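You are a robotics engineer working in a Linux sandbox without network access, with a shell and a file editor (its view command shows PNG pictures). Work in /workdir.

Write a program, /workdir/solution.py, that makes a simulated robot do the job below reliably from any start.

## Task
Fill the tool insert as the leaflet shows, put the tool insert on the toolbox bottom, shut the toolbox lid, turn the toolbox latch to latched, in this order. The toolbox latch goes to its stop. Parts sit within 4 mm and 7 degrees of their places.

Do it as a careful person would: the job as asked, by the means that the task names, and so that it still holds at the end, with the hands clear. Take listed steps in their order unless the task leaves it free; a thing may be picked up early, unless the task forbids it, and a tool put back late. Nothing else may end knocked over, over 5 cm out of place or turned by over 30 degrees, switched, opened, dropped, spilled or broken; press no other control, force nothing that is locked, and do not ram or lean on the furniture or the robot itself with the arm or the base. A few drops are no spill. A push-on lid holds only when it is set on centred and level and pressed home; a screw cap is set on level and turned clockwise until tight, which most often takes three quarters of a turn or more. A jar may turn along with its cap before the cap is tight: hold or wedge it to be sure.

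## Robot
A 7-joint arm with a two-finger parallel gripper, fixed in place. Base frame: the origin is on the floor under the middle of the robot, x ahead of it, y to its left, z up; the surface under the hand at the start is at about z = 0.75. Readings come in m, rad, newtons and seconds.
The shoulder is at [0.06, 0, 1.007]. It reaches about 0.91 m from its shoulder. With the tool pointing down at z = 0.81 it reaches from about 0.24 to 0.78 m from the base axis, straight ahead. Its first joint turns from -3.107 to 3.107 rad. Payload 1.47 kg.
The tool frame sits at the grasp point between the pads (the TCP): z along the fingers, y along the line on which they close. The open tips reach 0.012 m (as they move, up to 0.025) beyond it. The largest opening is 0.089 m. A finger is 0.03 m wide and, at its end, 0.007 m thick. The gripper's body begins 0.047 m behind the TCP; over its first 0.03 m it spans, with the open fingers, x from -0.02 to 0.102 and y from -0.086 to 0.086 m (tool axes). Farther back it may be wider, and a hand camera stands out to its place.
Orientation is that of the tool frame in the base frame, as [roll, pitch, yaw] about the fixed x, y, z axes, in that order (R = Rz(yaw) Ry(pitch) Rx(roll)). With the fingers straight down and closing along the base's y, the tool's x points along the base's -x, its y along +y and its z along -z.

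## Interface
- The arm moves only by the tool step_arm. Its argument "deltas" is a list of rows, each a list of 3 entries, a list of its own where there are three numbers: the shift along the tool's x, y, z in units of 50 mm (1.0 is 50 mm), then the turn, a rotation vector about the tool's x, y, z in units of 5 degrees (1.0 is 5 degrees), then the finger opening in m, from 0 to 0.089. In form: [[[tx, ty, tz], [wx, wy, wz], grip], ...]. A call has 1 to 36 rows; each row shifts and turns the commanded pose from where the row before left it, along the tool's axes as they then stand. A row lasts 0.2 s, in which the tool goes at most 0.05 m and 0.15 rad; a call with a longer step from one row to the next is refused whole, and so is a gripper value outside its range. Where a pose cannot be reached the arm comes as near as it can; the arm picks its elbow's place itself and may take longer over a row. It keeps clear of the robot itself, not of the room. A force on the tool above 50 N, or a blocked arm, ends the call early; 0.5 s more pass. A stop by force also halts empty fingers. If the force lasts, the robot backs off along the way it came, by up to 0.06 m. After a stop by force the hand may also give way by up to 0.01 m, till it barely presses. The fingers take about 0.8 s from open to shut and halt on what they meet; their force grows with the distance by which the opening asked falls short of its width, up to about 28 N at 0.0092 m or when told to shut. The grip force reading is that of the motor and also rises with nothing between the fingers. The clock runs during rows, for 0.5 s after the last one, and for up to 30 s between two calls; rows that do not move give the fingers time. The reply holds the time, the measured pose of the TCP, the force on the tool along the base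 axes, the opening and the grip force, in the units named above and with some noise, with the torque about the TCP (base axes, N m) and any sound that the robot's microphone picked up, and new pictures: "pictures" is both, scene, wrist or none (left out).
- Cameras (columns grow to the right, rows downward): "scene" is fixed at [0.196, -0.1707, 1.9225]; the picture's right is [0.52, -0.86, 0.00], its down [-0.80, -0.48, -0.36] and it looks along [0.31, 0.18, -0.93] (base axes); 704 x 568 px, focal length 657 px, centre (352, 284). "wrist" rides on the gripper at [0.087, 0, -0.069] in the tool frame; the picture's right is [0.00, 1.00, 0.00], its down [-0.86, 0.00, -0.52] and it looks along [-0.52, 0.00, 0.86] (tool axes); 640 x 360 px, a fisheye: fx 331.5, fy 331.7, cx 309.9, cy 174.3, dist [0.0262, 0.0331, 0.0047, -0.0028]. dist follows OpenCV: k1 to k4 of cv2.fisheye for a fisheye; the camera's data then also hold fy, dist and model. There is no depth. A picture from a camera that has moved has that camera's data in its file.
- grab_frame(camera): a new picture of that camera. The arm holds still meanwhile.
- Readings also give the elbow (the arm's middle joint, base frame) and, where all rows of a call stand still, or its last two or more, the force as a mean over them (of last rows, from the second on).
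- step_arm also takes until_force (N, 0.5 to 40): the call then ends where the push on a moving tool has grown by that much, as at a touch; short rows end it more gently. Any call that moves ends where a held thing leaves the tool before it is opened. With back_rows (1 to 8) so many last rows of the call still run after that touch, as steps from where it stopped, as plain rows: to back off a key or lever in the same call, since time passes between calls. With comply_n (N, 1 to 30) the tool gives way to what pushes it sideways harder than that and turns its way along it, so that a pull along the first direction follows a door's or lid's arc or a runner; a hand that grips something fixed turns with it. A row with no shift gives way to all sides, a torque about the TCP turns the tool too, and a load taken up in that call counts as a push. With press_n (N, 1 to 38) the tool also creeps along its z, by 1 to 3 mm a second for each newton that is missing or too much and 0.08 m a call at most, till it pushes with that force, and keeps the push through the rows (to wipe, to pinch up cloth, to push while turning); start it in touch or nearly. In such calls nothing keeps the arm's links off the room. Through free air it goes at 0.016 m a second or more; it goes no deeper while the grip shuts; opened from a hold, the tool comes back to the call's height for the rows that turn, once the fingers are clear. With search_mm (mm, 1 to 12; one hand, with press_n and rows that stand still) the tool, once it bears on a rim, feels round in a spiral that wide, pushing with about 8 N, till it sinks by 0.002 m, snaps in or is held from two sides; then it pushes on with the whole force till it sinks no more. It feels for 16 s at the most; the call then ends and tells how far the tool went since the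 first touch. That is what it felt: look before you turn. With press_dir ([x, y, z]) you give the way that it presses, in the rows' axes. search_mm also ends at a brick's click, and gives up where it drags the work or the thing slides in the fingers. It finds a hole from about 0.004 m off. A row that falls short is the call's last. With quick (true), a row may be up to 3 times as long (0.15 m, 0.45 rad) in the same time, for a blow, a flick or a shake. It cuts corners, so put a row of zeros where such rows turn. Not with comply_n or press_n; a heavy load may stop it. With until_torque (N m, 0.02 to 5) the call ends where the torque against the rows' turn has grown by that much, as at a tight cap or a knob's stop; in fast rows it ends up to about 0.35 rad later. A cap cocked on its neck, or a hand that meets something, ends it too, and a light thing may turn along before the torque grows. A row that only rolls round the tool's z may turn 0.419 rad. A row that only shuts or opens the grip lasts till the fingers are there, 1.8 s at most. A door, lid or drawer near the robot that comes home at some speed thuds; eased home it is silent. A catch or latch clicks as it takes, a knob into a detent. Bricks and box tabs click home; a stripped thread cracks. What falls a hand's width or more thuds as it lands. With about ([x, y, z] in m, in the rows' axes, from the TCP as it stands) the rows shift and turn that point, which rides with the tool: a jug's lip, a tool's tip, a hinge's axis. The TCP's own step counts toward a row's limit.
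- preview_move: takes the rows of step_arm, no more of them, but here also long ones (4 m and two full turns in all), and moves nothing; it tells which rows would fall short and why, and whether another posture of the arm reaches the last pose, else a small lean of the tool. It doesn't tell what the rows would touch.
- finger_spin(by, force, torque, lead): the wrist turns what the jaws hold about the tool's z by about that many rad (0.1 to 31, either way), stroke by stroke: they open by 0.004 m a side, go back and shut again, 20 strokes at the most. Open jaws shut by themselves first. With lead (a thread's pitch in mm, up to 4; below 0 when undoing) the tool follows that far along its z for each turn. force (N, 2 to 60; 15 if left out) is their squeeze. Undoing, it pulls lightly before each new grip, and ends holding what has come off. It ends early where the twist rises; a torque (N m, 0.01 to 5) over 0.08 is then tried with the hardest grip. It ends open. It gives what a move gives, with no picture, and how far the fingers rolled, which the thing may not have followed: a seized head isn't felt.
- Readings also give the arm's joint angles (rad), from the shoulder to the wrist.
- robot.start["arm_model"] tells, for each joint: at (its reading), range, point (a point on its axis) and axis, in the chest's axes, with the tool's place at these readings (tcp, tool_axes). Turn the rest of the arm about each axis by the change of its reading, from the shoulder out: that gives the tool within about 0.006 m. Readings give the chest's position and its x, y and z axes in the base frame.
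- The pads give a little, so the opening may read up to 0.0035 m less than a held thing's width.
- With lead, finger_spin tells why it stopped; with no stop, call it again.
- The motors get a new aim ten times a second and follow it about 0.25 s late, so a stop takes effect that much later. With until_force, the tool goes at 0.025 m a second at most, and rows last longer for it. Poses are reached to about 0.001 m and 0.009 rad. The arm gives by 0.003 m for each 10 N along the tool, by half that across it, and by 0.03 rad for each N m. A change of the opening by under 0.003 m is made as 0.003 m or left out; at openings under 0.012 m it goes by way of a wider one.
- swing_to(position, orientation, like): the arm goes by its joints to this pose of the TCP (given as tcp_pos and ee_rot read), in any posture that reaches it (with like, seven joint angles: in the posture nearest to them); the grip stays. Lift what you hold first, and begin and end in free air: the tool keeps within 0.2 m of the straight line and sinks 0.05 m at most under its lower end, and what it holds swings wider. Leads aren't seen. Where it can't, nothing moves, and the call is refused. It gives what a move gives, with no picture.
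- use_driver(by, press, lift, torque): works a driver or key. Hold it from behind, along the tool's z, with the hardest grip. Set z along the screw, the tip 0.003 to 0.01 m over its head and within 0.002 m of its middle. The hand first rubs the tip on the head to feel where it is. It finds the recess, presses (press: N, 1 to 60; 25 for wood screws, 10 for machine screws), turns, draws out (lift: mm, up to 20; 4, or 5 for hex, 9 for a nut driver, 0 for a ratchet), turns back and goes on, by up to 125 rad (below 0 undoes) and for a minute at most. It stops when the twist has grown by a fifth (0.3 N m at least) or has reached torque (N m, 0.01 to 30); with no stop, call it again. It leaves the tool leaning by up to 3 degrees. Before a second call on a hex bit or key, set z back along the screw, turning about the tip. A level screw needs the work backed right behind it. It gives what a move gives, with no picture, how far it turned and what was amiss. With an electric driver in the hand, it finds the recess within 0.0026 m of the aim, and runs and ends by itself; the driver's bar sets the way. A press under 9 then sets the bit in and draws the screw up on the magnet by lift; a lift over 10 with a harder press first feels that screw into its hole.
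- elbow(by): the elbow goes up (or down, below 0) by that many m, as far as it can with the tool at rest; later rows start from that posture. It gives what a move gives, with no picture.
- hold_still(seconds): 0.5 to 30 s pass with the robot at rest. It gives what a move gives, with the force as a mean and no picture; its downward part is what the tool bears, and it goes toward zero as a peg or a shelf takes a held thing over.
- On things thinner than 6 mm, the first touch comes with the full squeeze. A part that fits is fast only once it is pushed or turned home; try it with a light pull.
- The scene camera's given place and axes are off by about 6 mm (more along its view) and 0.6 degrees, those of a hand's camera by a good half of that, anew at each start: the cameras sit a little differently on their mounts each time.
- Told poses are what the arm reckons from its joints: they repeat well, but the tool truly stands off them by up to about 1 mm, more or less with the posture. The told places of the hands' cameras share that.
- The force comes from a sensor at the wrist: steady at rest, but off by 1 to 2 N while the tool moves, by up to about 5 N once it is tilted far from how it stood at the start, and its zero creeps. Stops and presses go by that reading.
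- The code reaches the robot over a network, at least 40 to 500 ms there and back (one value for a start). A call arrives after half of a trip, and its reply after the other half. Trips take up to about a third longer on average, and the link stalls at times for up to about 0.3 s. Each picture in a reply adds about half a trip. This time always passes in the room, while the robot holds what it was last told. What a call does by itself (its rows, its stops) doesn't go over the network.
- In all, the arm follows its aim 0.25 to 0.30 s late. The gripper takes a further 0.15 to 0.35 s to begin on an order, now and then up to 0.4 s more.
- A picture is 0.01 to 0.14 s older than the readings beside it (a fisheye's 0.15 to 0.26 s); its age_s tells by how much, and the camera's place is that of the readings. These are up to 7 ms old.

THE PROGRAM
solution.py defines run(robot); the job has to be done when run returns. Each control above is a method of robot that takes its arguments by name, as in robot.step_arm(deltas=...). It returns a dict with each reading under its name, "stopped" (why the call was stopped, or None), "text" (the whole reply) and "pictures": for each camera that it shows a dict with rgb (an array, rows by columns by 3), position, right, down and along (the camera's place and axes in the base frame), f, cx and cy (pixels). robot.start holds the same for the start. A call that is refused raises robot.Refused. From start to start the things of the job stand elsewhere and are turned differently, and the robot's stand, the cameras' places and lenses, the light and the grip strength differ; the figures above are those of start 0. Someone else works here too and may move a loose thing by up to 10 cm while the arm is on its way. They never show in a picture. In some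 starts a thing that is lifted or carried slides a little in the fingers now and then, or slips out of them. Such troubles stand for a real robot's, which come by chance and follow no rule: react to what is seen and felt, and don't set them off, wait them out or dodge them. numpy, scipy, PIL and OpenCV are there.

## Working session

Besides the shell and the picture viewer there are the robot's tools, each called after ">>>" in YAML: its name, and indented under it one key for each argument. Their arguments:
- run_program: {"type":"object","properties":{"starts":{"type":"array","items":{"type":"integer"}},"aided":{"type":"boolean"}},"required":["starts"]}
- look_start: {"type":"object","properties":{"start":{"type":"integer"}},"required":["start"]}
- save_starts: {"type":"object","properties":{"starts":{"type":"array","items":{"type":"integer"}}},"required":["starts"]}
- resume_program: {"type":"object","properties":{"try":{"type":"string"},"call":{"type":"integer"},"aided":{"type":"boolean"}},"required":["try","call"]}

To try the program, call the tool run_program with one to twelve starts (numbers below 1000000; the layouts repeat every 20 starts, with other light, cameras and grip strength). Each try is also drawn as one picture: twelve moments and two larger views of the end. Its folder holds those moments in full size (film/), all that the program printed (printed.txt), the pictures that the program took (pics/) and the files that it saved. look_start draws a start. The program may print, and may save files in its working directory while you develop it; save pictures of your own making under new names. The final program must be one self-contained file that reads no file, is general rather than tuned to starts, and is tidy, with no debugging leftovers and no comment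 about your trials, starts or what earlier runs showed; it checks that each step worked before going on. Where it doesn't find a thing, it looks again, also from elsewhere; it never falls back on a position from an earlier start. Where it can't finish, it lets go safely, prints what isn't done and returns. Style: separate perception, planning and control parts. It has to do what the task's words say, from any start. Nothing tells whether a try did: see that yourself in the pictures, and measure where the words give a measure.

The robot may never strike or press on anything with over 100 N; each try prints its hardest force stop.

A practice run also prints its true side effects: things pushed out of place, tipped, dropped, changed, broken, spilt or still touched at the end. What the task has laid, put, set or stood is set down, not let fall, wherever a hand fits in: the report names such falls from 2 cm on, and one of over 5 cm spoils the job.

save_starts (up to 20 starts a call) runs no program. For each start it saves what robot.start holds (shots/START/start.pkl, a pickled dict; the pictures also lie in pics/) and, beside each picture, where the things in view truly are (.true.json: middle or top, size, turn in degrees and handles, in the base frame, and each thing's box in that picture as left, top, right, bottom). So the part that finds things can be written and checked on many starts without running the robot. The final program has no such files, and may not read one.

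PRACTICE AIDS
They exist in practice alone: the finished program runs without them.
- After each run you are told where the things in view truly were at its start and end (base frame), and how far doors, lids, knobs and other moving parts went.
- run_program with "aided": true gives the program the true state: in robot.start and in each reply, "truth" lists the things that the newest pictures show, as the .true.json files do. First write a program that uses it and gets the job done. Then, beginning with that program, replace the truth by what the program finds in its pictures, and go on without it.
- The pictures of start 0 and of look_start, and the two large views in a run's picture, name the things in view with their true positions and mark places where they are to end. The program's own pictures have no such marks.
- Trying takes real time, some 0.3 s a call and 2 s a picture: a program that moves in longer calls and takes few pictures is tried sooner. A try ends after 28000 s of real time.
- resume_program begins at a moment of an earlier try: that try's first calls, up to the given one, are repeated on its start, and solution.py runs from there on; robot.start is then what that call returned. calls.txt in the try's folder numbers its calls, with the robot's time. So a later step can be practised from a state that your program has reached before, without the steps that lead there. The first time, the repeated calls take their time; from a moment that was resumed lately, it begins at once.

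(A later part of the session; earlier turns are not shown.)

```bash
cd /workdir; ls; wc -l src/*.py; cat dev/build.sh
```

```text
__pycache__
dev
pics
runs
shots
solution.py
src
src_old
src_old2
start0
v
  354 src/a_models.py
  368 src/b_perception.py
  441 src/c_planning.py
   89 src/d_control.py
  461 src/e_job.py
 1713 total
#!/bin/bash
# build.sh [extra.py] : dev build with recorder
cd /workdir; cat src/a_models.py src/b_perception.py src/c_planning.py src/d_control.py src/e_job.py dev/hooks.py "$@" dev/rec.py > solution.py; python -c "import solution"
```

```bash
cd /workdir; cat src/a_models.py
```

```text
"""Fill a tool insert, put it into the toolbox, shut the lid and latch it.

Lengths are in millimetres and angles in radians; poses are 4 x 4 matrices.
The file has five parts: models, perception, planning, control and the job.
"""
import functools
import itertools
from dataclasses import dataclass

import cv2
import numpy as np
from numpy.linalg import inv, norm
from scipy.spatial import ConvexHull
from scipy.spatial.distance import cdist
from scipy.spatial.transform import Rotation

# ======================================================================================
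# Geometry and models of the things
# ======================================================================================

DEG = np.pi / 180
TABLE = 750.0
UP = np.array([0.0, 0.0, 1.0])


def frame(rotation=None, origin=(0, 0, 0)):
    pose = np.eye(4)
    if rotation is not None:
        pose[:3, :3] = rotation
    pose[:3, 3] = origin
    return pose


def shift(x=0.0, y=0.0, z=0.0):
    return frame(origin=(x, y, z))


def turn(x=0.0, y=0.0, z=0.0):
    """The rotation with this rotation vector."""
    return frame(cv2.Rodrigues(np.array([x, y, z], float))[0])


def turn_vector(pose):
    return cv2.Rodrigues(pose[:3, :3].copy())[0].ravel()


def wrap(angle):
    return (angle + np.pi) % (2 * np.pi) - np.pi


def apply(pose, points):
    return np.asarray(points, float) @ pose[:3, :3].T + pose[:3, 3]


def unit(vectors):
    vectors = np.asarray(vectors, float)
    return vectors / (norm(vectors, axis=-1, keepdims=True) + 1e-12)


def heading_of(pose):
    return np.arctan2(pose[1, 0], pose[0, 0])


def rise_of(pose):
    """Angle of the pose's x axis over the horizontal."""
    return np.arcsin(np.clip(pose[2, 0], -1, 1))


def stands(pose):
    return abs(rise_of(pose)) > np.pi / 4


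def level_frame(pose):
    return shift(*pose[:3, 3]) @ turn(z=heading_of(pose))


def apart(a, b):
    """The distance between two poses, and the angle between their x axes."""
    return norm(a[:3, 3] - b[:3, 3]), np.arccos(np.clip(a[:3, 0] @ b[:3, 0], -1, 1))


def axis_pose(origin, heading, rise=0.0):
    """Pose with its x axis along this heading and rise, and a level y axis."""
    return shift(*origin) @ turn(z=heading) @ turn(y=-rise)


def hand_pose(heading=0.0, pitch=0.0, roll=0.0):
    """Fingers down with the camera toward the heading; pitch swings the fingers that way."""
    return turn(z=heading) @ turn(x=roll) @ turn(y=-pitch) @ np.diag([1.0, -1.0, -1.0, 1.0])


def box(x, y, z):
    """An axis-aligned box as its lower and upper corner."""
    return np.sort(np.array([x, y, z], float), axis=1).T


def corners(boxes):
    return np.array([c for b in boxes for c in itertools.product(*b.T)])


def circle(count):
    angles = np.arange(count) * 2 * np.pi / count
    return np.c_[np.cos(angles), np.sin(angles), 0 * angles]


def lattice(x, y, z):
    return np.array(list(itertools.product(x, y, z)), float)


def rounded_outline(x, y, z, radius):
    """Points round a level rectangle with rounded corners."""
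    ways = circle(16) @ turn(z=1e-3)[:3, :3]
    return np.c_[np.where(ways[:, 0] > 0, x[1] - radius, x[0] + radius),
                 np.where(ways[:, 1] > 0, y[1] - radius, y[0] + radius), np.full(16, z)] + radius * ways


# Colours as they look once the table is balanced to "wood". Bare metal has none of its own.
COLOURS = {name: np.array(rgb, float) for name, rgb in {
    "metal": (0, 0, 0), "wood": (.58, .51, .41), "board": (.66, .54, .37), "white": (.74, .73, .71),
    "black": (.10, .11, .12), "lid": (.38, .09, .07), "navy": (.12, .13, .29), "blue": (.11, .20, .46),
    "orange": (.64, .27, .15), "amber": (.56, .28, .14), "green": (.15, .36, .19), "yellow": (.56, .44, .12),
    "red": (.48, .16, .15), "pink": (.58, .32, .42), "purple": (.29, .17, .41),
}.items()}

# Colours between grey and wood: their ranges of warmth and of brightness, and how vivid they get.
PLAIN_COLOURS = {"wood": ((0.14, 0.5), (-2.4, 1), 0.05), "board": ((0.28, 0.5), (-2, 1), 0.06),
                 "white": ((-0.1, 0.125), (-1.45, 1), 0.06), "black": ((-0.3, 0.14), (-9, -1.25), 0.18)}


class Piece:
    """A convex piece of a thing. One without a colour shows no edges; a hollow one hides nothing."""

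    def __init__(self, vertices, colour=None, hollow=False):
        hull = ConvexHull(vertices)
        self.vertices, self.colour, self.hollow = hull.points[hull.vertices], colour, hollow
        self.planes = np.unique(hull.equations.round(3), axis=0)

    def crossing(self, points, rays):
        """How far along each ray the piece ends, or minus infinity where the ray's line misses it."""
        rates = rays @ self.planes[:, :3].T + 1e-9
        reach = -(points @ self.planes[:, :3].T + self.planes[:, 3]) / rates
        enters, leaves = np.where(rates < 0, reach, -np.inf).max(axis=1), np.where(rates > 0, reach, np.inf).min(axis=1)
        return np.where((leaves > enters) & (not self.hollow), leaves, -np.inf)


def blocks(*boxes, colour=None):
    return [Piece(corners([b]), colour) for b in boxes]


@dataclass(eq=False)
class Thing:
    name: str
    pieces: list
    probes: list = ()       # (colour, weight, points): where its colours are, or with a weight under 0 are not
    rests: list = (shift(z=TABLE),)     # the ways it can lie, at the base's origin
    marks: list = ()        # (colour, points, tangents, outward): further edges on it
    width: float = 0.0      # how wide it is where the fingers take it
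    is_socket: bool = False

    def __post_init__(self):
        self.vertices = np.vstack([piece.vertices for piece in self.pieces])


@dataclass(eq=False)
class Part(Thing):
    """A turned part. Its x axis runs from handle to tip, or from drive end to hex end."""
    profile: np.ndarray = None      # rows of (x, radius)
    seat: np.ndarray = None         # its place in the insert's frame
    grip_at: float = 0.0            # where on the axis the fingers take it

    def radius(self, x):
        return np.interp(x, *self.profile.T)


def turned_pieces(sections):
    ring = np.roll(circle(20), 1, axis=1)
    return [Piece(np.vstack([(x, 0, 0) + r * ring for x, r in ends]), colour)
            for colour, profile in sections for ends in zip(profile, profile[1:])]


def screwdriver(name, sections, seat, grip_at, width, height, rise):
    colour, handle = max(sections, key=lambda section: max(r for _, r in section[1]))
    profile = np.vstack([section[1] for section in sections])
    along = np.linspace(handle[0][0] + 8, handle[-1][0] - 8, 7)
    beside = np.r_[lattice(along[::2], np.array([-1, 1]) * (width / 2 + 6), [0]), [(profile[0, 0] - 8, 0, 0)]]
    probes = [(colour, 1.0, lattice(along, [0], [0])), (colour, -1.0, beside), ("wood", 0.2, beside),
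              ("wood", -0.3, lattice(np.linspace(15, 60, 4), [0], [0])),
              ("wood", 0.3, lattice(np.linspace(25, 60, 2), (-8, 8), [0]))]
    return Part(name, turned_pieces(sections), probes, [axis_pose((0, 0, TABLE + height), 0.0, rise)], profile=profile,
                seat=axis_pose((*seat[:2], 15.0), seat[2]), grip_at=grip_at, width=width)


def socket(colour, size, peg):
    r, sleeve = size / 2 + 2.5, colour.replace("white", "metal")
    sections = [(None, ((-12.5, r - 1), (-10.8, r - 0.4))), (sleeve, ((-10.8, r), (9.7, r))),
                (None, ((9.7, r - 0.3), (10.7, r + 0.2), (12.7, r - 0.5)))]
    ring, axis = np.roll(circle(36), 1, axis=1), np.array([1.0, 0, 0])
    marks = [(sleeve, 9.7 * axis + r * ring, np.cross(axis, ring), axis),
             (sleeve, 12.7 * axis + (0.525 * size - 0.2) * ring, np.cross(axis, ring), ring),
             ("metal", 12.7 * axis + (r - 0.45) * ring, np.cross(axis, ring), ring)]
    around = np.roll(circle(8), 1, axis=1) * (r + 12)
    probes = [(colour, 1.0, lattice((-9, -3, 3), [0], [0])), (colour, -0.3, around), ("wood", 0.1, around)]
    rests = [axis_pose((0, 0, TABLE + 12.5), 0.0, np.pi / 2), shift(z=TABLE + r)]
    return Part(colour + " socket", turned_pieces(sections), probes, rests, marks,
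                profile=np.array([(-12.5, r), (12.5, r)]),
                seat=axis_pose((*peg, 13.2), 0.0, np.pi / 2), width=2 * r, is_socket=True)


BOARD_TOP = 9.0

# The parts in the order of the leaflet. The insert's frame lies in the middle of its plate's
# top, with x toward the pegs.
SCREWDRIVERS = (
    screwdriver("big cross-head screwdriver",
                [("navy", ((-82, 2.5), (-79.9, 7.4), (-77.5, 10.2), (-71.3, 12.7), (-39.7, 13.2), (-19.7, 10.6),
                           (-10, 8.7), (-3, 9.1), (2.5, 10.7), (6.5, 9.8))),
                 ("metal", ((6.5, 2.4), (79.3, 2.2)))],
                (-30.9, -33.3, 0.0), -38.0, 28.0, 10.3, -3 * DEG),
    screwdriver("slim flat screwdriver",
                [("black", ((-68, 2.4), (-66.2, 4.7), (-63.2, 5.6), (-24.1, 5.5), (-17.7, 3.3), (-11.9, 5.4),
                            (-8.3, 4.5))),
                 ("black", ((-8.3, 1.4), (54.7, 1.4))), ("metal", ((54.7, 1.7), (67.4, 2.0)))],
                (-42.75, 19.0, 0.0), -36.0, 12.0, 5.4, 0.0),
    screwdriver("slim cross-head screwdriver",
                [("orange", ((-67.8, 2.8), (-65.8, 4.9), (-62.9, 5.7), (-24.1, 5.6), (-17.5, 3.4), (-11.9, 5.6),
                             (-8.1, 4.6))),
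                 ("metal", ((-8.1, 1.4), (68, 1.3)))],
                (-19.4, 40.5, np.pi), -36.0, 12.0, 5.3, -2.9 * DEG),
    screwdriver("mains tester",
                [("amber", ((-68.9, 2.8), (-66.8, 5.8), (-59.7, 6.1))),
                 ("blue", ((-59.7, 5.6), (-54.8, 7.1), (-20.1, 7.1), (-10.9, 4.5), (-2.4, 6.1), (4.3, 3.6),
                           (49.3, 3), (52.4, 1.5))),
                 ("metal", ((52.4, 1.5), (68.4, 1.3)))],
                (-19.75, -2.8, np.pi), -27.0, 15.0, 6.5, -2.1 * DEG),
)
SOCKETS = (
    socket("green", 10, (69.3, -33.0)), socket("yellow", 8, (69.3, 0.0)), socket("red", 7, (69.3, 33.0)),
    socket("pink", 13, (99.3, -33.0)), socket("purple", 12, (99.3, 0.0)), socket("white", 11, (99.3, 33.0)),
)
PARTS = SCREWDRIVERS + SOCKETS
TESTER = SCREWDRIVERS[3]
PEG_HEIGHT = 11.0

PLATE = box((-115.5, 114), (-50.5, 50.5), (-3.5, 0))
HANDLE = box((47.3, 59.3), (-16, 16), (42, 60.5))
WALLS = (HANDLE, box((50.5, 55.5), (-16, 16), (0, 42)), box((50.5, 55.5), (-50.5, 50.5), (0, 20)),
         box((-115.5, -112.3), (-50.5, 50.5), (0, 18)))
CRADLES = {
    "navy": (box((-93, -88), (-50, -16.3), (0, 19.5)), box((13.3, 18.6), (-39.1, -27.4), (0, 20.5))),
    "black": (box((-103, -98), (10, 28), (0, 19)), box((-7.6, -2.4), (14.3, 23.9), (0, 19.6)),
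              box((26.6, 29.3), (14.9, 23.2), (0, 16.5))),
    "orange": (box((36.5, 41.7), (31.2, 49.4), (0, 18.6)), box((-58.8, -53.6), (35.4, 45.1), (0, 19.7)),
               box((-92.5, -89.5), (36.3, 44.2), (0, 17))),
    "blue": (box((25.5, 30.5), (-13.7, 7.9), (0, 19.5)), box((-62.7, -57.5), (-9.3, 3.5), (0, 20)),
             box((-93.7, -90.3), (-7, 1.4), (0, 16.8))),
}
INSERT_BOXES = WALLS + sum(CRADLES.values(), ())


def straight_mark(colour, start, end, outward):
    way = np.subtract(end, start)
    return colour, np.linspace(start, end, int(norm(way) / 6) + 2), unit(way), outward


def tool_insert():
    discs = {part.pieces[1].colour: part.seat[:3, 3] * (1, 1, 0) + 0.7 * UP for part in SOCKETS[:5]}
    ring = circle(30)
    marks = [(colour, centre + 12.5 * ring, np.cross(UP, ring), ring) for colour, centre in discs.items()]
    probes = [(colour, 1.0, centre + 8 * circle(4)) for colour, centre in discs.items()]
    probes.append(("white", 0.5, lattice((-75, -35, 5), (-42, -18, 30), [0.7])))
    pieces = blocks(PLATE, colour="white") + blocks(*WALLS)
    for colour, boxes in CRADLES.items():
        pieces += blocks(*boxes, colour=colour)
    return Thing("tool insert", pieces, probes, [shift(z=TABLE + 3.5)], marks, width=12.0)


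INSERT = tool_insert()

BOARD_SLAB = box((-50, 50), (-65, 65), (0, BOARD_TOP))
BOARD = Thing("board", blocks(BOARD_SLAB, colour="board"),
              [("board", 1.0, lattice((-44, 0, 44), (-59, -20, 20, 59), [BOARD_TOP])),
               ("board", -0.7, np.r_[lattice((-58, 58), (-50, 0, 50), [BOARD_TOP]),
                                     lattice((-35, 0, 35), (-73, 73), [BOARD_TOP])])])

LEAFLET_LEAN = turn(y=-60 * DEG)
LEAFLET_CARD = box((0, 297), (-210, 210), (-1, 1))
LEAFLET = Thing("leaflet", [Piece(apply(LEAFLET_LEAN, corners([LEAFLET_CARD])), "white")],
                [("white", 1.0, apply(LEAFLET_LEAN, lattice((8, 50), np.linspace(-200, 200, 9), [0]))),
                 ("wood", 2.0, np.r_[lattice([-12], np.linspace(-200, 200, 9), [0]), lattice([0], (-225, 225), [0])])])

# The toolbox's frame lies on the table under the middle of its free bottom, with x toward the hinge.
BOX_FLOOR = 4.0
BOX_BODY = box((-61.8, 80), (-138.4, 138.4), (0, 95))
HINGE = (85.5, 0.0, 95.0)
LATCH_PIVOT = (-65.0, 0.0, 78.0)
LID_OPEN = 120 * DEG
LID_BODY = box((-147.3, -5.5), (-137.3, 137.3), (0, 45))
OPEN_TRAY = box((52, 120), (-130, 130), (100, 134))


def lid_pose(angle):
    """The lid's frame, on the hinge, in the toolbox's frame."""
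    return shift(*HINGE) @ turn(y=angle)


def toolbox(lid_angle, P=dict(rx=-60.4, ry=139.1, rr=13.5, lx=-149.4, ly=138.6, lr=14, mx=-147.3, my=137.3, mz=15, tx=-138, ty=128, tz=45, fx0=-48.9, fy=124.4, tab=-154.8, tabw=16.6, tab0=-4, tab1=5)):
    def shell(*levels):
        return np.vstack([rounded_outline(x, (-y, y), z, radius) for x, y, z, radius in levels])

    rim = shell(((P['rx'], 80), P['ry'], 85, P['rr']), ((P['rx'], 80), P['ry'], 95, P['rr']))
    lid = shell(((P['lx'], -5.5), P['ly'], 0, P['lr']), ((P['mx'], -5.5), P['my'], P['mz'], P['lr']), ((P['tx'], -14), P['ty'], P['tz'], 16))
    tab = corners([box((P['tab'], -146), (-P['tabw'], P['tabw']), (P['tab0'], P['tab1']))])
    pieces = [Piece(rim, "black", hollow=True)] + [Piece(apply(lid_pose(lid_angle), v), "lid") for v in (lid, tab)]
    pieces += blocks(box((-82, -61), (-20, 20), (44, 84)), box((-58, -53), (-130, 130), (0, 94)),
                     *(box((-55, 76), (side * 128, side * 134), (0, 94)) for side in (1, -1)))
    across = np.linspace(-120, 120, 5)
    marks = []
    if lid_angle:
        pieces += blocks(box((52, 125), (-142, 142), (95, 134)))
        marks = [straight_mark("white", (x, -110, BOX_FLOOR), (x, 110, BOX_FLOOR), (np.sign(x), 0, 0)) for x in (P['fx0'],)]
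        marks += [straight_mark("white", (-40, y, BOX_FLOOR), (58, y, BOX_FLOOR), (0, np.sign(y), 0)) for y in (-P['fy'], P['fy'])]
        probes = [("black", 1.0, lattice((-48, 0, 50), across, [95])),
                  ("lid", 1.5, apply(lid_pose(lid_angle), lattice([-125], across, [20])))]
    else:
        pieces += blocks(box((-10, 30), (-70, 70), (135, 152)))
        probes = [("lid", 1.0, lattice((-40, 55), across, [135]))]
    probes.append(("wood", 1.0, np.r_[lattice([-85], across[[0, 1, 3, 4]], [50]), lattice((-40, 20), (-160, 160), [95])]))
    return Thing("toolbox", pieces, probes, marks=marks)


OPEN_TOOLBOX, SHUT_TOOLBOX = toolbox(LID_OPEN), toolbox(0.0)

CAMERA_AT = np.array([87.0, 0.0, -69.0])
CAMERA_LOOKS = unit([-0.52, 0.0, 0.86])


def finger_tip(gap):
    """How far the finger tips reach beyond the TCP at this opening."""
    return 25.0 - max(gap / 2 - 6.0, 0.0) ** 2 / 114.0


def finger_boxes(gap):
    tip, inner = finger_tip(gap), gap / 2
    steps = ((7.0, tip), (12.5, tip - 10), (32.0, tip - 37), (52.0, tip - 53))
    return [box((-15.5, 15.5), (side * inner, side * (inner + thick)), (-80, end))
            for thick, end in steps for side in (1, -1)]


def hand_boxes(gap):
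    return finger_boxes(gap) + [box((-37, 37), (-51, 51), (-150, -47)),
                                box((30, 106), (-22, 22), (-150, -63)),
                                box((-56, -33), (-20, 20), (-150, -82))]
```

```bash
cd /workdir; cat src/b_perception.py
```

```text
# ======================================================================================
# Perception: a coarse search by colour, then a fit of the thing's outline to the edges
# ======================================================================================

class Camera:
    """What is learnt about the wrist camera: how it sits on its mount, and its colour cast."""

    def __init__(self):
        self.mount = np.eye(4)
        self.gains = np.ones(3, np.float32)

    def balance(self, pictures):
        """Set the colour gains so that the table, which fills most of the pictures, looks like wood."""
        pixels = np.vstack([p["rgb"][::4, ::4].reshape(-1, 3) for p in pictures]) + 1.0
        pixels = pixels[pixels.sum(axis=1) > np.median(pixels.sum(axis=1)) * 0.8]
        gains = COLOURS["wood"] / np.median(pixels / pixels[:, 1:2], axis=0)
        self.gains = (gains / gains[1]).astype(np.float32)


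def tint(rgb):
    """Two coordinates of colour that don't change with the light's strength, and the brightness."""
    axes = np.array([[0.707, -0.707, 0], [0.408, 0.408, -0.816], [0.333, 0.333, 0.333]], np.float32)
    return np.log(rgb + 0.04) @ axes.T


def between(values, low, high, soft):
    return np.clip(np.minimum(values - low, high - values) / soft + 0.5, 0, 1)


def colour_chance(tints, colour):
    """How well the tints suit this colour, which glare may pale and the wood around may bleed into."""
    hues, wood = tints[..., :2], tint(COLOURS["wood"])[:2]
    warmth = hues @ unit(wood)
    vividness = norm(hues - np.clip(warmth, 0, 0.4)[..., None] * unit(wood), axis=-1)
    if colour in PLAIN_COLOURS:
        warm, bright, vivid = PLAIN_COLOURS[colour]
        return between(warmth, *warm, 0.05) * between(tints[..., 2], *bright, 0.3) * between(vividness, -1, vivid, 0.04)
    pure, near = tint(COLOURS[colour])[:2], 0.0
    for base in (0 * wood, 0.5 * wood, wood):
        share = np.clip((hues - base) @ (pure - base) / norm(pure - base) ** 2, 0, 1.7)
        off = norm(hues - base - share[..., None] * (pure - base), axis=-1)
        near = np.maximum(near, np.exp(-0.5 * (off / (0.025 + 0.08 * share * norm(pure))) ** 2))
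    return near * between(vividness, 0.1, 9, 0.1)


class View:
    """A picture of the wrist camera, with the hand's pose and opening at that time."""

    def __init__(self, picture, camera, hand, gap):
        self.camera, self.hand = camera, hand
        self.fingers = Thing("fingers", blocks(*(b + [[-1, -0.6, 0], [1, 0.6, 1]] for b in finger_boxes(gap)[:6])))
        axes = Rotation.from_matrix(np.transpose([picture["right"], picture["down"], picture["along"]]))
        self.told = frame(axes.as_matrix(), 1000 * np.array(picture["position"]))
        self.focal = np.array([picture["f"], picture.get("fy", picture["f"])])
        self.centre = np.array([picture["cx"], picture["cy"]])
        self.distortion = np.r_[1.0, picture["dist"]]
        image = cv2.GaussianBlur(picture["rgb"].astype(np.float32), (0, 0), 0.7) * camera.gains
        self.image = image * float(COLOURS["wood"][1] / np.percentile(image[::4, ::4, 1], 65))
        self.size = np.array(image.shape[1::-1])
        self._chances = {}

    @property
    def pose(self):
        return self.told @ self.camera.mount

    @property
    def eye(self):
        return self.pose[:3, 3]

    def project(self, points):
        local = apply(inv(self.pose), points)
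        off_axis = np.hypot(local[..., :1], local[..., 1:2]) + 1e-9
        angle = np.arctan2(off_axis, local[..., 2:])
        bent = angle * np.polyval(self.distortion[::-1], np.minimum(angle, 1.3) ** 2)
        return self.centre + self.focal * local[..., :2] * bent / off_axis

    def sample(self, pixels, image=None):
        image = self.image if image is None else image
        return cv2.remap(image, pixels.astype(np.float32), None, cv2.INTER_LINEAR)

    def chance(self, colour):
        """For each pixel, the chance that it has this colour."""
        if colour not in self._chances:
            self._chances[colour] = colour_chance(tint(self.image), colour).astype(np.float32)
        return self._chances[colour]

    def shows(self, points, known=()):
        """Which points lie in the picture, and behind neither the fingers nor the known (thing, pose)."""
        pixels = self.project(points)
        seen = ((pixels > 5) & (pixels < self.size - 6)).all(axis=-1)
        for thing, pose in [(self.fingers, self.hand), *known]:
            seen[seen] = ~hides(thing, apply(inv(pose), points[seen]), apply(inv(pose), self.eye))
        return seen

    def uncovered(self, known=()):
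        """A picture that is 0 where the fingers or the known (thing, pose) stand up from the table, else 1."""
        mask = np.ones(self.image.shape[:2], np.float32)
        for thing, pose in [(self.fingers, self.hand), *known]:
            for piece in thing.pieces:
                points = apply(pose, silhouette(piece, apply(inv(pose), self.eye), 0.02)[0])
                points = points[apply(inv(self.pose), points)[:, 2] > 0]
                if len(points) > 2 and points[:, 2].max() > TABLE + BOARD_TOP + 1:
                    cv2.fillPoly(mask, [self.project(points).round().astype(np.int32)], 0.0)
        return mask


def hides(thing, points, eye):
    """Which points the thing hides from the eye; all in the thing's frame."""
    rays = unit(eye - points)
    centre = thing.vertices.mean(axis=0)
    hidden = norm(np.cross(centre - points, rays), axis=1) < norm(thing.vertices - centre, axis=1).max()
    if hidden.any():
        hidden[hidden] = np.any([piece.crossing(points[hidden], rays[hidden]) > 1.0 for piece in thing.pieces], axis=0)
    return hidden


def silhouette(piece, eye, spacing):
    """Points on the piece's contour at about this angle apart, its direction there, and the way out."""
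    rays = piece.vertices - eye
    ahead = unit(unit(rays).mean(axis=0))
    right = unit(np.cross(ahead, (0.36, 0.48, 0.8)))
    flat = rays @ np.c_[right, np.cross(ahead, right)] / np.maximum(rays @ ahead, 1e-3)[:, None]
    ring = cv2.convexHull(flat.astype(np.float32), returnPoints=False)[:, 0]
    ring = np.r_[ring, ring[0]]
    walked = np.r_[0, np.cumsum(norm(np.diff(unit(rays[ring]), axis=0), axis=1))]
    count = int(walked[-1] / spacing) + 4
    side, share = np.divmod(np.interp((np.arange(count) + 0.5) * walked[-1] / count, walked, range(len(ring))), 1)
    starts, ways = piece.vertices[ring[side.astype(int)]], np.diff(piece.vertices[ring], axis=0)[side.astype(int)]
    points = starts + share[:, None] * ways
    return points, unit(ways), unit(np.cross(ways, points - eye))


def outline_of(thing, eye):
    """The edges that the thing shows to an eye in its frame.

    Each sample holds a point, the edge's direction, the way out, and the colour inside the edge.
    """
    spacing = np.clip(np.ptp(thing.vertices, axis=0).max() / norm(eye) / 30, 0.006, 0.016)
    edges = [(piece.colour, *silhouette(piece, eye, spacing)) for piece in thing.pieces if piece.colour]
    contours = sum(len(edge[1]) for edge in edges)
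    outline = np.vstack([np.stack(np.broadcast_arrays(*edge, COLOURS[colour]), axis=1)
                         for colour, *edge in [*edges, *thing.marks]])
    beside = outline[:, 0] + 0.25 * outline[:, 2]
    rays = unit(eye - beside)
    keep = np.ones(len(outline), bool)
    for piece in thing.pieces:
        depth = piece.crossing(beside, rays)
        keep &= depth < 1.0
        if piece.colour:
            seam = np.isfinite(depth) & (outline[:, 3] == COLOURS[piece.colour]).all(axis=1)
            keep[:contours] &= ~seam[:contours]
    return outline[keep]


def visible_outline(thing, pose, view, known):
    outline = outline_of(thing, apply(inv(pose), view.eye))
    outline[:, :3] = outline[:, :3] @ pose[:3, :3].T
    outline[:, 0] += pose[:3, 3]
    return outline[view.shows(outline[:, 0], known)]


def find_edges(view, outline, reach):
    """Search across each sample for the step from its colour to the background.

    Returns the normals in the picture, the distances to the steps in pixels, and which were found.
    """
    points, tangents, outward, colours = outline.transpose(1, 0, 2)
    pixels = view.project(points)
    along = unit(view.project(points + 0.1 * tangents) - pixels)
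    normals = along[:, ::-1] * (1, -1)
    normals *= np.sign(np.sum(normals * (view.project(points + 0.1 * outward) - pixels), axis=1))[:, None]
    steps = np.arange(-reach - 1, reach + 1.01, 0.5)
    lines = pixels[:, None] + steps[:, None] * normals[:, None]
    profiles = np.mean([view.sample(np.clip(lines + side * along[:, None], 0, view.size - 1))
                        for side in (-1, 0, 1)], axis=0)
    inside, background = profiles[:, max(0, len(steps) // 2 - 5)], profiles[:, -1]
    lighting = inside.sum(axis=1, keepdims=True) / (colours.sum(axis=1, keepdims=True) + 1e-6)
    lit = colours * np.where(np.ptp(colours, axis=1, keepdims=True) > 0.12, lighting, 1.0)
    hue = lit - unit(background) * np.sum(lit * unit(background), axis=1, keepdims=True)
    contrast = unit(0.75 * hue + 0.25 * (lit - background))
    drops = profiles[:, :-2] - profiles[:, 2:]
    strength = np.where(colours.any(axis=1)[:, None], np.einsum("nsc,nc->ns", drops, contrast),
                        0.6 * norm(drops, axis=2))
    strength /= profiles.mean(axis=(1, 2))[:, None] + 0.05
    before, here, after = strength[:, :-2], strength[:, 1:-1], strength[:, 2:]
    peaks = np.where((here > before) & (here >= after), here, 0) * np.exp(-(steps[2:-2] / reach) ** 2)
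    best = np.arange(len(peaks)), peaks.argmax(axis=1)
    bend = np.minimum(before[best] - 2 * here[best] + after[best], -1e-9)
    offsets = steps[2:-2][best[1]] + 0.25 * np.clip((before[best] - after[best]) / bend, -2, 2)
    return normals, offsets, peaks[best] > 0.035


@dataclass
class Fit:
    pose: np.ndarray
    support: list           # for each view, the share of the visible outline that lies on edges
    colour: float = 0.0     # how much of the thing shows its colours

    @property
    def score(self):
        return np.mean(self.support) + 0.3 * self.colour


def twist_rows(gradients, points, pose):
    """How the distances in the picture change with a small shift and turn of this frame."""
    gradients = gradients @ pose[:3, :3]
    return np.c_[gradients, np.cross(apply(inv(pose), points), gradients)]


def fit_outline(thing, guess, views, leeway, reach=8.0, known=(), axes=None, mount_leeway=(0,) * 6):
    """Move the thing from the guess until its outline lies on the edges of the views.

    `leeway` tells how far it may be expected to shift along and turn about the `axes`, by default level
    ones at its origin. With `mount_leeway`, the camera's mount is corrected along with it.
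    """
    camera, pose = views[0].camera, guess
    axes = level_frame(guess) if axes is None else axes
    on_axes = inv(axes) @ guess
    stiffness = 1 / np.maximum(np.r_[leeway, mount_leeway], 1e-6) ** 2
    moved, support = np.zeros(12), []
    for reach in np.r_[np.geomspace(reach, 2.0, 6), 2.0, 2.0]:
        rows, misses, support = [np.zeros((0, 12))], [np.zeros(0)], []
        for view in views:
            outline = visible_outline(thing, pose, view, known)
            if len(outline) < 6:
                support.append(0.0)
                continue
            normals, offsets, found = find_edges(view, outline, reach)
            points = outline[found, 0]
            slopes = view.project(points + 0.1 * np.eye(3)[:, None]) - view.project(points)
            gradients = np.einsum("anp,np->na", slopes, normals[found]) / 0.1
            rows.append(np.c_[twist_rows(gradients, points, axes), -twist_rows(gradients, points, view.pose)])
            misses.append(offsets[found])
            support.append(np.mean(found & (np.abs(offsets) < 1.2)))
        rows, misses = np.vstack(rows), np.concatenate(misses)
        step = np.zeros(12)
        for spread in np.geomspace(reach, max(0.4, reach / 5), 6):
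            weights = 0.5 / (1 + ((misses - rows @ step) / spread) ** 2)
            step = np.linalg.solve(rows.T * weights @ rows + np.diag(stiffness),
                                   rows.T @ (weights * misses) - stiffness * moved)
        moved += step
        axes = axes @ shift(*step[:3]) @ turn(*step[3:6])
        pose = axes @ on_axes
        camera.mount = camera.mount @ shift(*step[6:9]) @ turn(*step[9:])
    return Fit(pose, support)


def colour_share(view, colour, points, known):
    """For each of the points that the view shows, the chance that it has this colour."""
    points = points[view.shows(points, known)]
    return colour_chance(tint(view.sample(view.project(points)[None])[0]), colour) if len(points) else np.zeros(0)


def track(thing, guess, views, leeway, reach=8.0, known=(), axes=None):
    """The thing's fit near the guess, or None if the views don't show it there."""
    views = [view for view in views if len(visible_outline(thing, guess, view, known)) >= 12]
    if not views:
        return None
    fit = fit_outline(thing, guess, views, leeway, reach, known, axes)
    chances = np.concatenate([colour_share(view, colour, apply(fit.pose, points), known) for view in views
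                              for colour, weight, points in thing.probes if weight > 0 and colour != "wood"])
    fit.colour = chances.mean() if len(chances) else 0.5
    return fit if min(fit.support) >= 0.5 and fit.colour >= 0.2 else None


def search(thing, rest, views, area, cell, known=(), count=3):
    """The poses in this area, resting so, at which the thing's colours suit the views best, with their scores."""
    margin = int(max(norm(points, axis=1).max() for _, _, points in thing.probes) / cell) + 2
    xs, ys = (np.arange(low - margin * cell, high + margin * cell, cell) for low, high in area.T[:2])
    ground = np.stack(np.broadcast_arrays(xs[:, None], ys, 0.0), axis=-1)
    masks = [view.uncovered(known) for view in views]
    pixels, maps, probes = {}, {}, []
    for colour, weight, points in thing.probes:
        for point in apply(rest, points):
            level = 4 * round(point[2] / 4)
            if level not in pixels:
                pixels[level] = [view.project(ground + level * UP).astype(np.float32) for view in views]
            if (colour, level) not in maps:
                seen = sum(view.sample(at, mask) for view, at, mask in zip(views, pixels[level], masks))
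                votes = sum(view.sample(at, mask * view.chance(colour))
                            for view, at, mask in zip(views, pixels[level], masks))
                maps[colour, level] = (votes + 0.02) / (seen + 0.06)
            probes.append((maps[colour, level], weight, point))
    shape = len(xs) - 2 * margin, len(ys) - 2 * margin
    headings = [0.0] if rest[2, 0] > 0.9 else np.linspace(0, 2 * np.pi, min(max(4 * margin, 24), 120), endpoint=False)
    best, best_heading = np.full(shape, -np.inf, np.float32), np.zeros(shape)
    for heading in headings:
        score, spin = np.zeros(shape, np.float32), turn(z=heading)
        for votes, weight, point in probes:
            i, j = margin + np.round(apply(spin, point)[:2] / cell).astype(int)
            score += np.float32(weight) * votes[i:i + shape[0], j:j + shape[1]]
        best_heading[score > best] = heading
        best = np.maximum(best, score)
    best = best / sum(max(weight, 0) for _, weight, _ in probes)
    found, gap = [], max(2, int(10 / cell), margin // 4)
    for _ in range(count):
        i, j = np.unravel_index(cv2.GaussianBlur(best, (0, 0), 0.6).argmax(), shape)
        found.append((best[i, j], shift(xs[margin + i], ys[margin + j]) @ turn(z=best_heading[i, j]) @ rest))
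        best[max(i - gap, 0):i + gap, max(j - gap, 0):j + gap] = -1
    return found




def square_around(point, half):
    return np.array([point - half, point + half])


def end_for_end(part, pose):
    """The part turned round about the middle of its coloured stretch."""
    middle = part.probes[0][2].mean(axis=0)
    turned = turn(z=np.pi) @ frame(pose[:3, :3])
    origin = apply(pose, middle) - apply(turned, middle)
    return shift(*origin[:2], pose[2, 3]) @ turned


def grounds(part, point, known):
    """The heights over the table at which the part may rest at this point."""
    near = {thing: np.abs(apply(inv(pose), point)[:2]) - thing.vertices.max(axis=0)[:2]
            for thing, pose in known if thing in (BOARD, INSERT)}
    beyond_board, beyond_insert = (near.get(thing, np.full(2, np.inf)).max() for thing in (BOARD, INSERT))
    return ([0.0] * int(beyond_board > -6) + [BOARD_TOP] * int(beyond_board < 6 or BOARD not in near)
            + [4.0 if part.is_socket else 16.0] * int(beyond_insert < 30))


def detect(thing, views, area, known=()):
    """The best fit of the thing anywhere in this area, or None."""
    if isinstance(thing, Part):
        found = [(score, pose) for rest in thing.rests for ground in (0.0, BOARD_TOP, 4.0 if thing.is_socket else 16.0)
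                 for score, pose in search(thing, shift(z=ground) @ rest, views, area, 2.5, known)
                 if ground in grounds(thing, pose[:3, 3], known)]
    else:
        found = search(thing, thing.rests[0], views, area, 5.0, known)
    guesses = [pose for score, pose in sorted(found, key=lambda hit: -hit[0])[:8] if score > 0.2]
    if thing in SCREWDRIVERS:
        guesses = guesses[:4] + [end_for_end(thing, pose) for pose in guesses[:4]]
    fits = [track(thing, pose, views, (8, 8, 0, 0, 0, 0.3), 10.0, known) for pose in guesses]
    return max((fit for fit in fits if fit and np.mean(fit.support) > 0.62), key=lambda fit: fit.score, default=None)


def rested(part, pose, known):
    """The pose at the height and tilt of the part's rest that it is near to, or None if it is near to none."""
    rests = [shift(z=ground) @ rest for ground in grounds(part, pose[:3, 3], known) for rest in part.rests
             if ground < 10 and abs(rise_of(rest) - rise_of(pose)) < 5 * DEG and abs(rest[2, 3] + ground - pose[2, 3]) < 3]
    return shift(*pose[:2, 3]) @ turn(z=heading_of(pose)) @ rests[0] if rests else None


def opening_colour(socket, pose, view, known):
    """How much of the socket's colour shows in the face of its +x end: much in the hex end, little in the other."""
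    face = [(12.5, 0, 0) + share * (socket.width / 2 - 2.5) * np.roll(circle(12), 1, axis=1) for share in (0.7, 0.9)]
    chances = colour_share(view, socket.probes[0][0], apply(pose, np.vstack(face)), known)
    return chances.mean() if len(chances) else 0.0


def hex_first(socket, pose, views, known):
    """A lying socket's pose with x toward its hex end, or None if the views don't tell its ends apart."""
    ends, colours = (pose, pose @ turn(z=np.pi)), []
    for end in ends:
        facing = [view for view in views if unit(view.eye - end[:3, 3]) @ end[:3, 0] > 0.45]
        colours.append(opening_colour(socket, end, facing[0], known) if facing else np.nan)
    return ends[np.argmax(colours)] if np.ptp(colours) > 0.12 else None


def bare_table(views, spots):
    """Those of the spots round which the views show nothing but the table."""
    patch = np.vstack([radius * circle(12) for radius in (12, 30, 50)])
    chances = [np.concatenate([colour_share(view, "wood", spot + patch, ()) for view in views]) for spot in spots]
    return [spot for spot, chance in zip(spots, chances) if len(chance) >= len(patch) and chance.mean() > 0.9]
```

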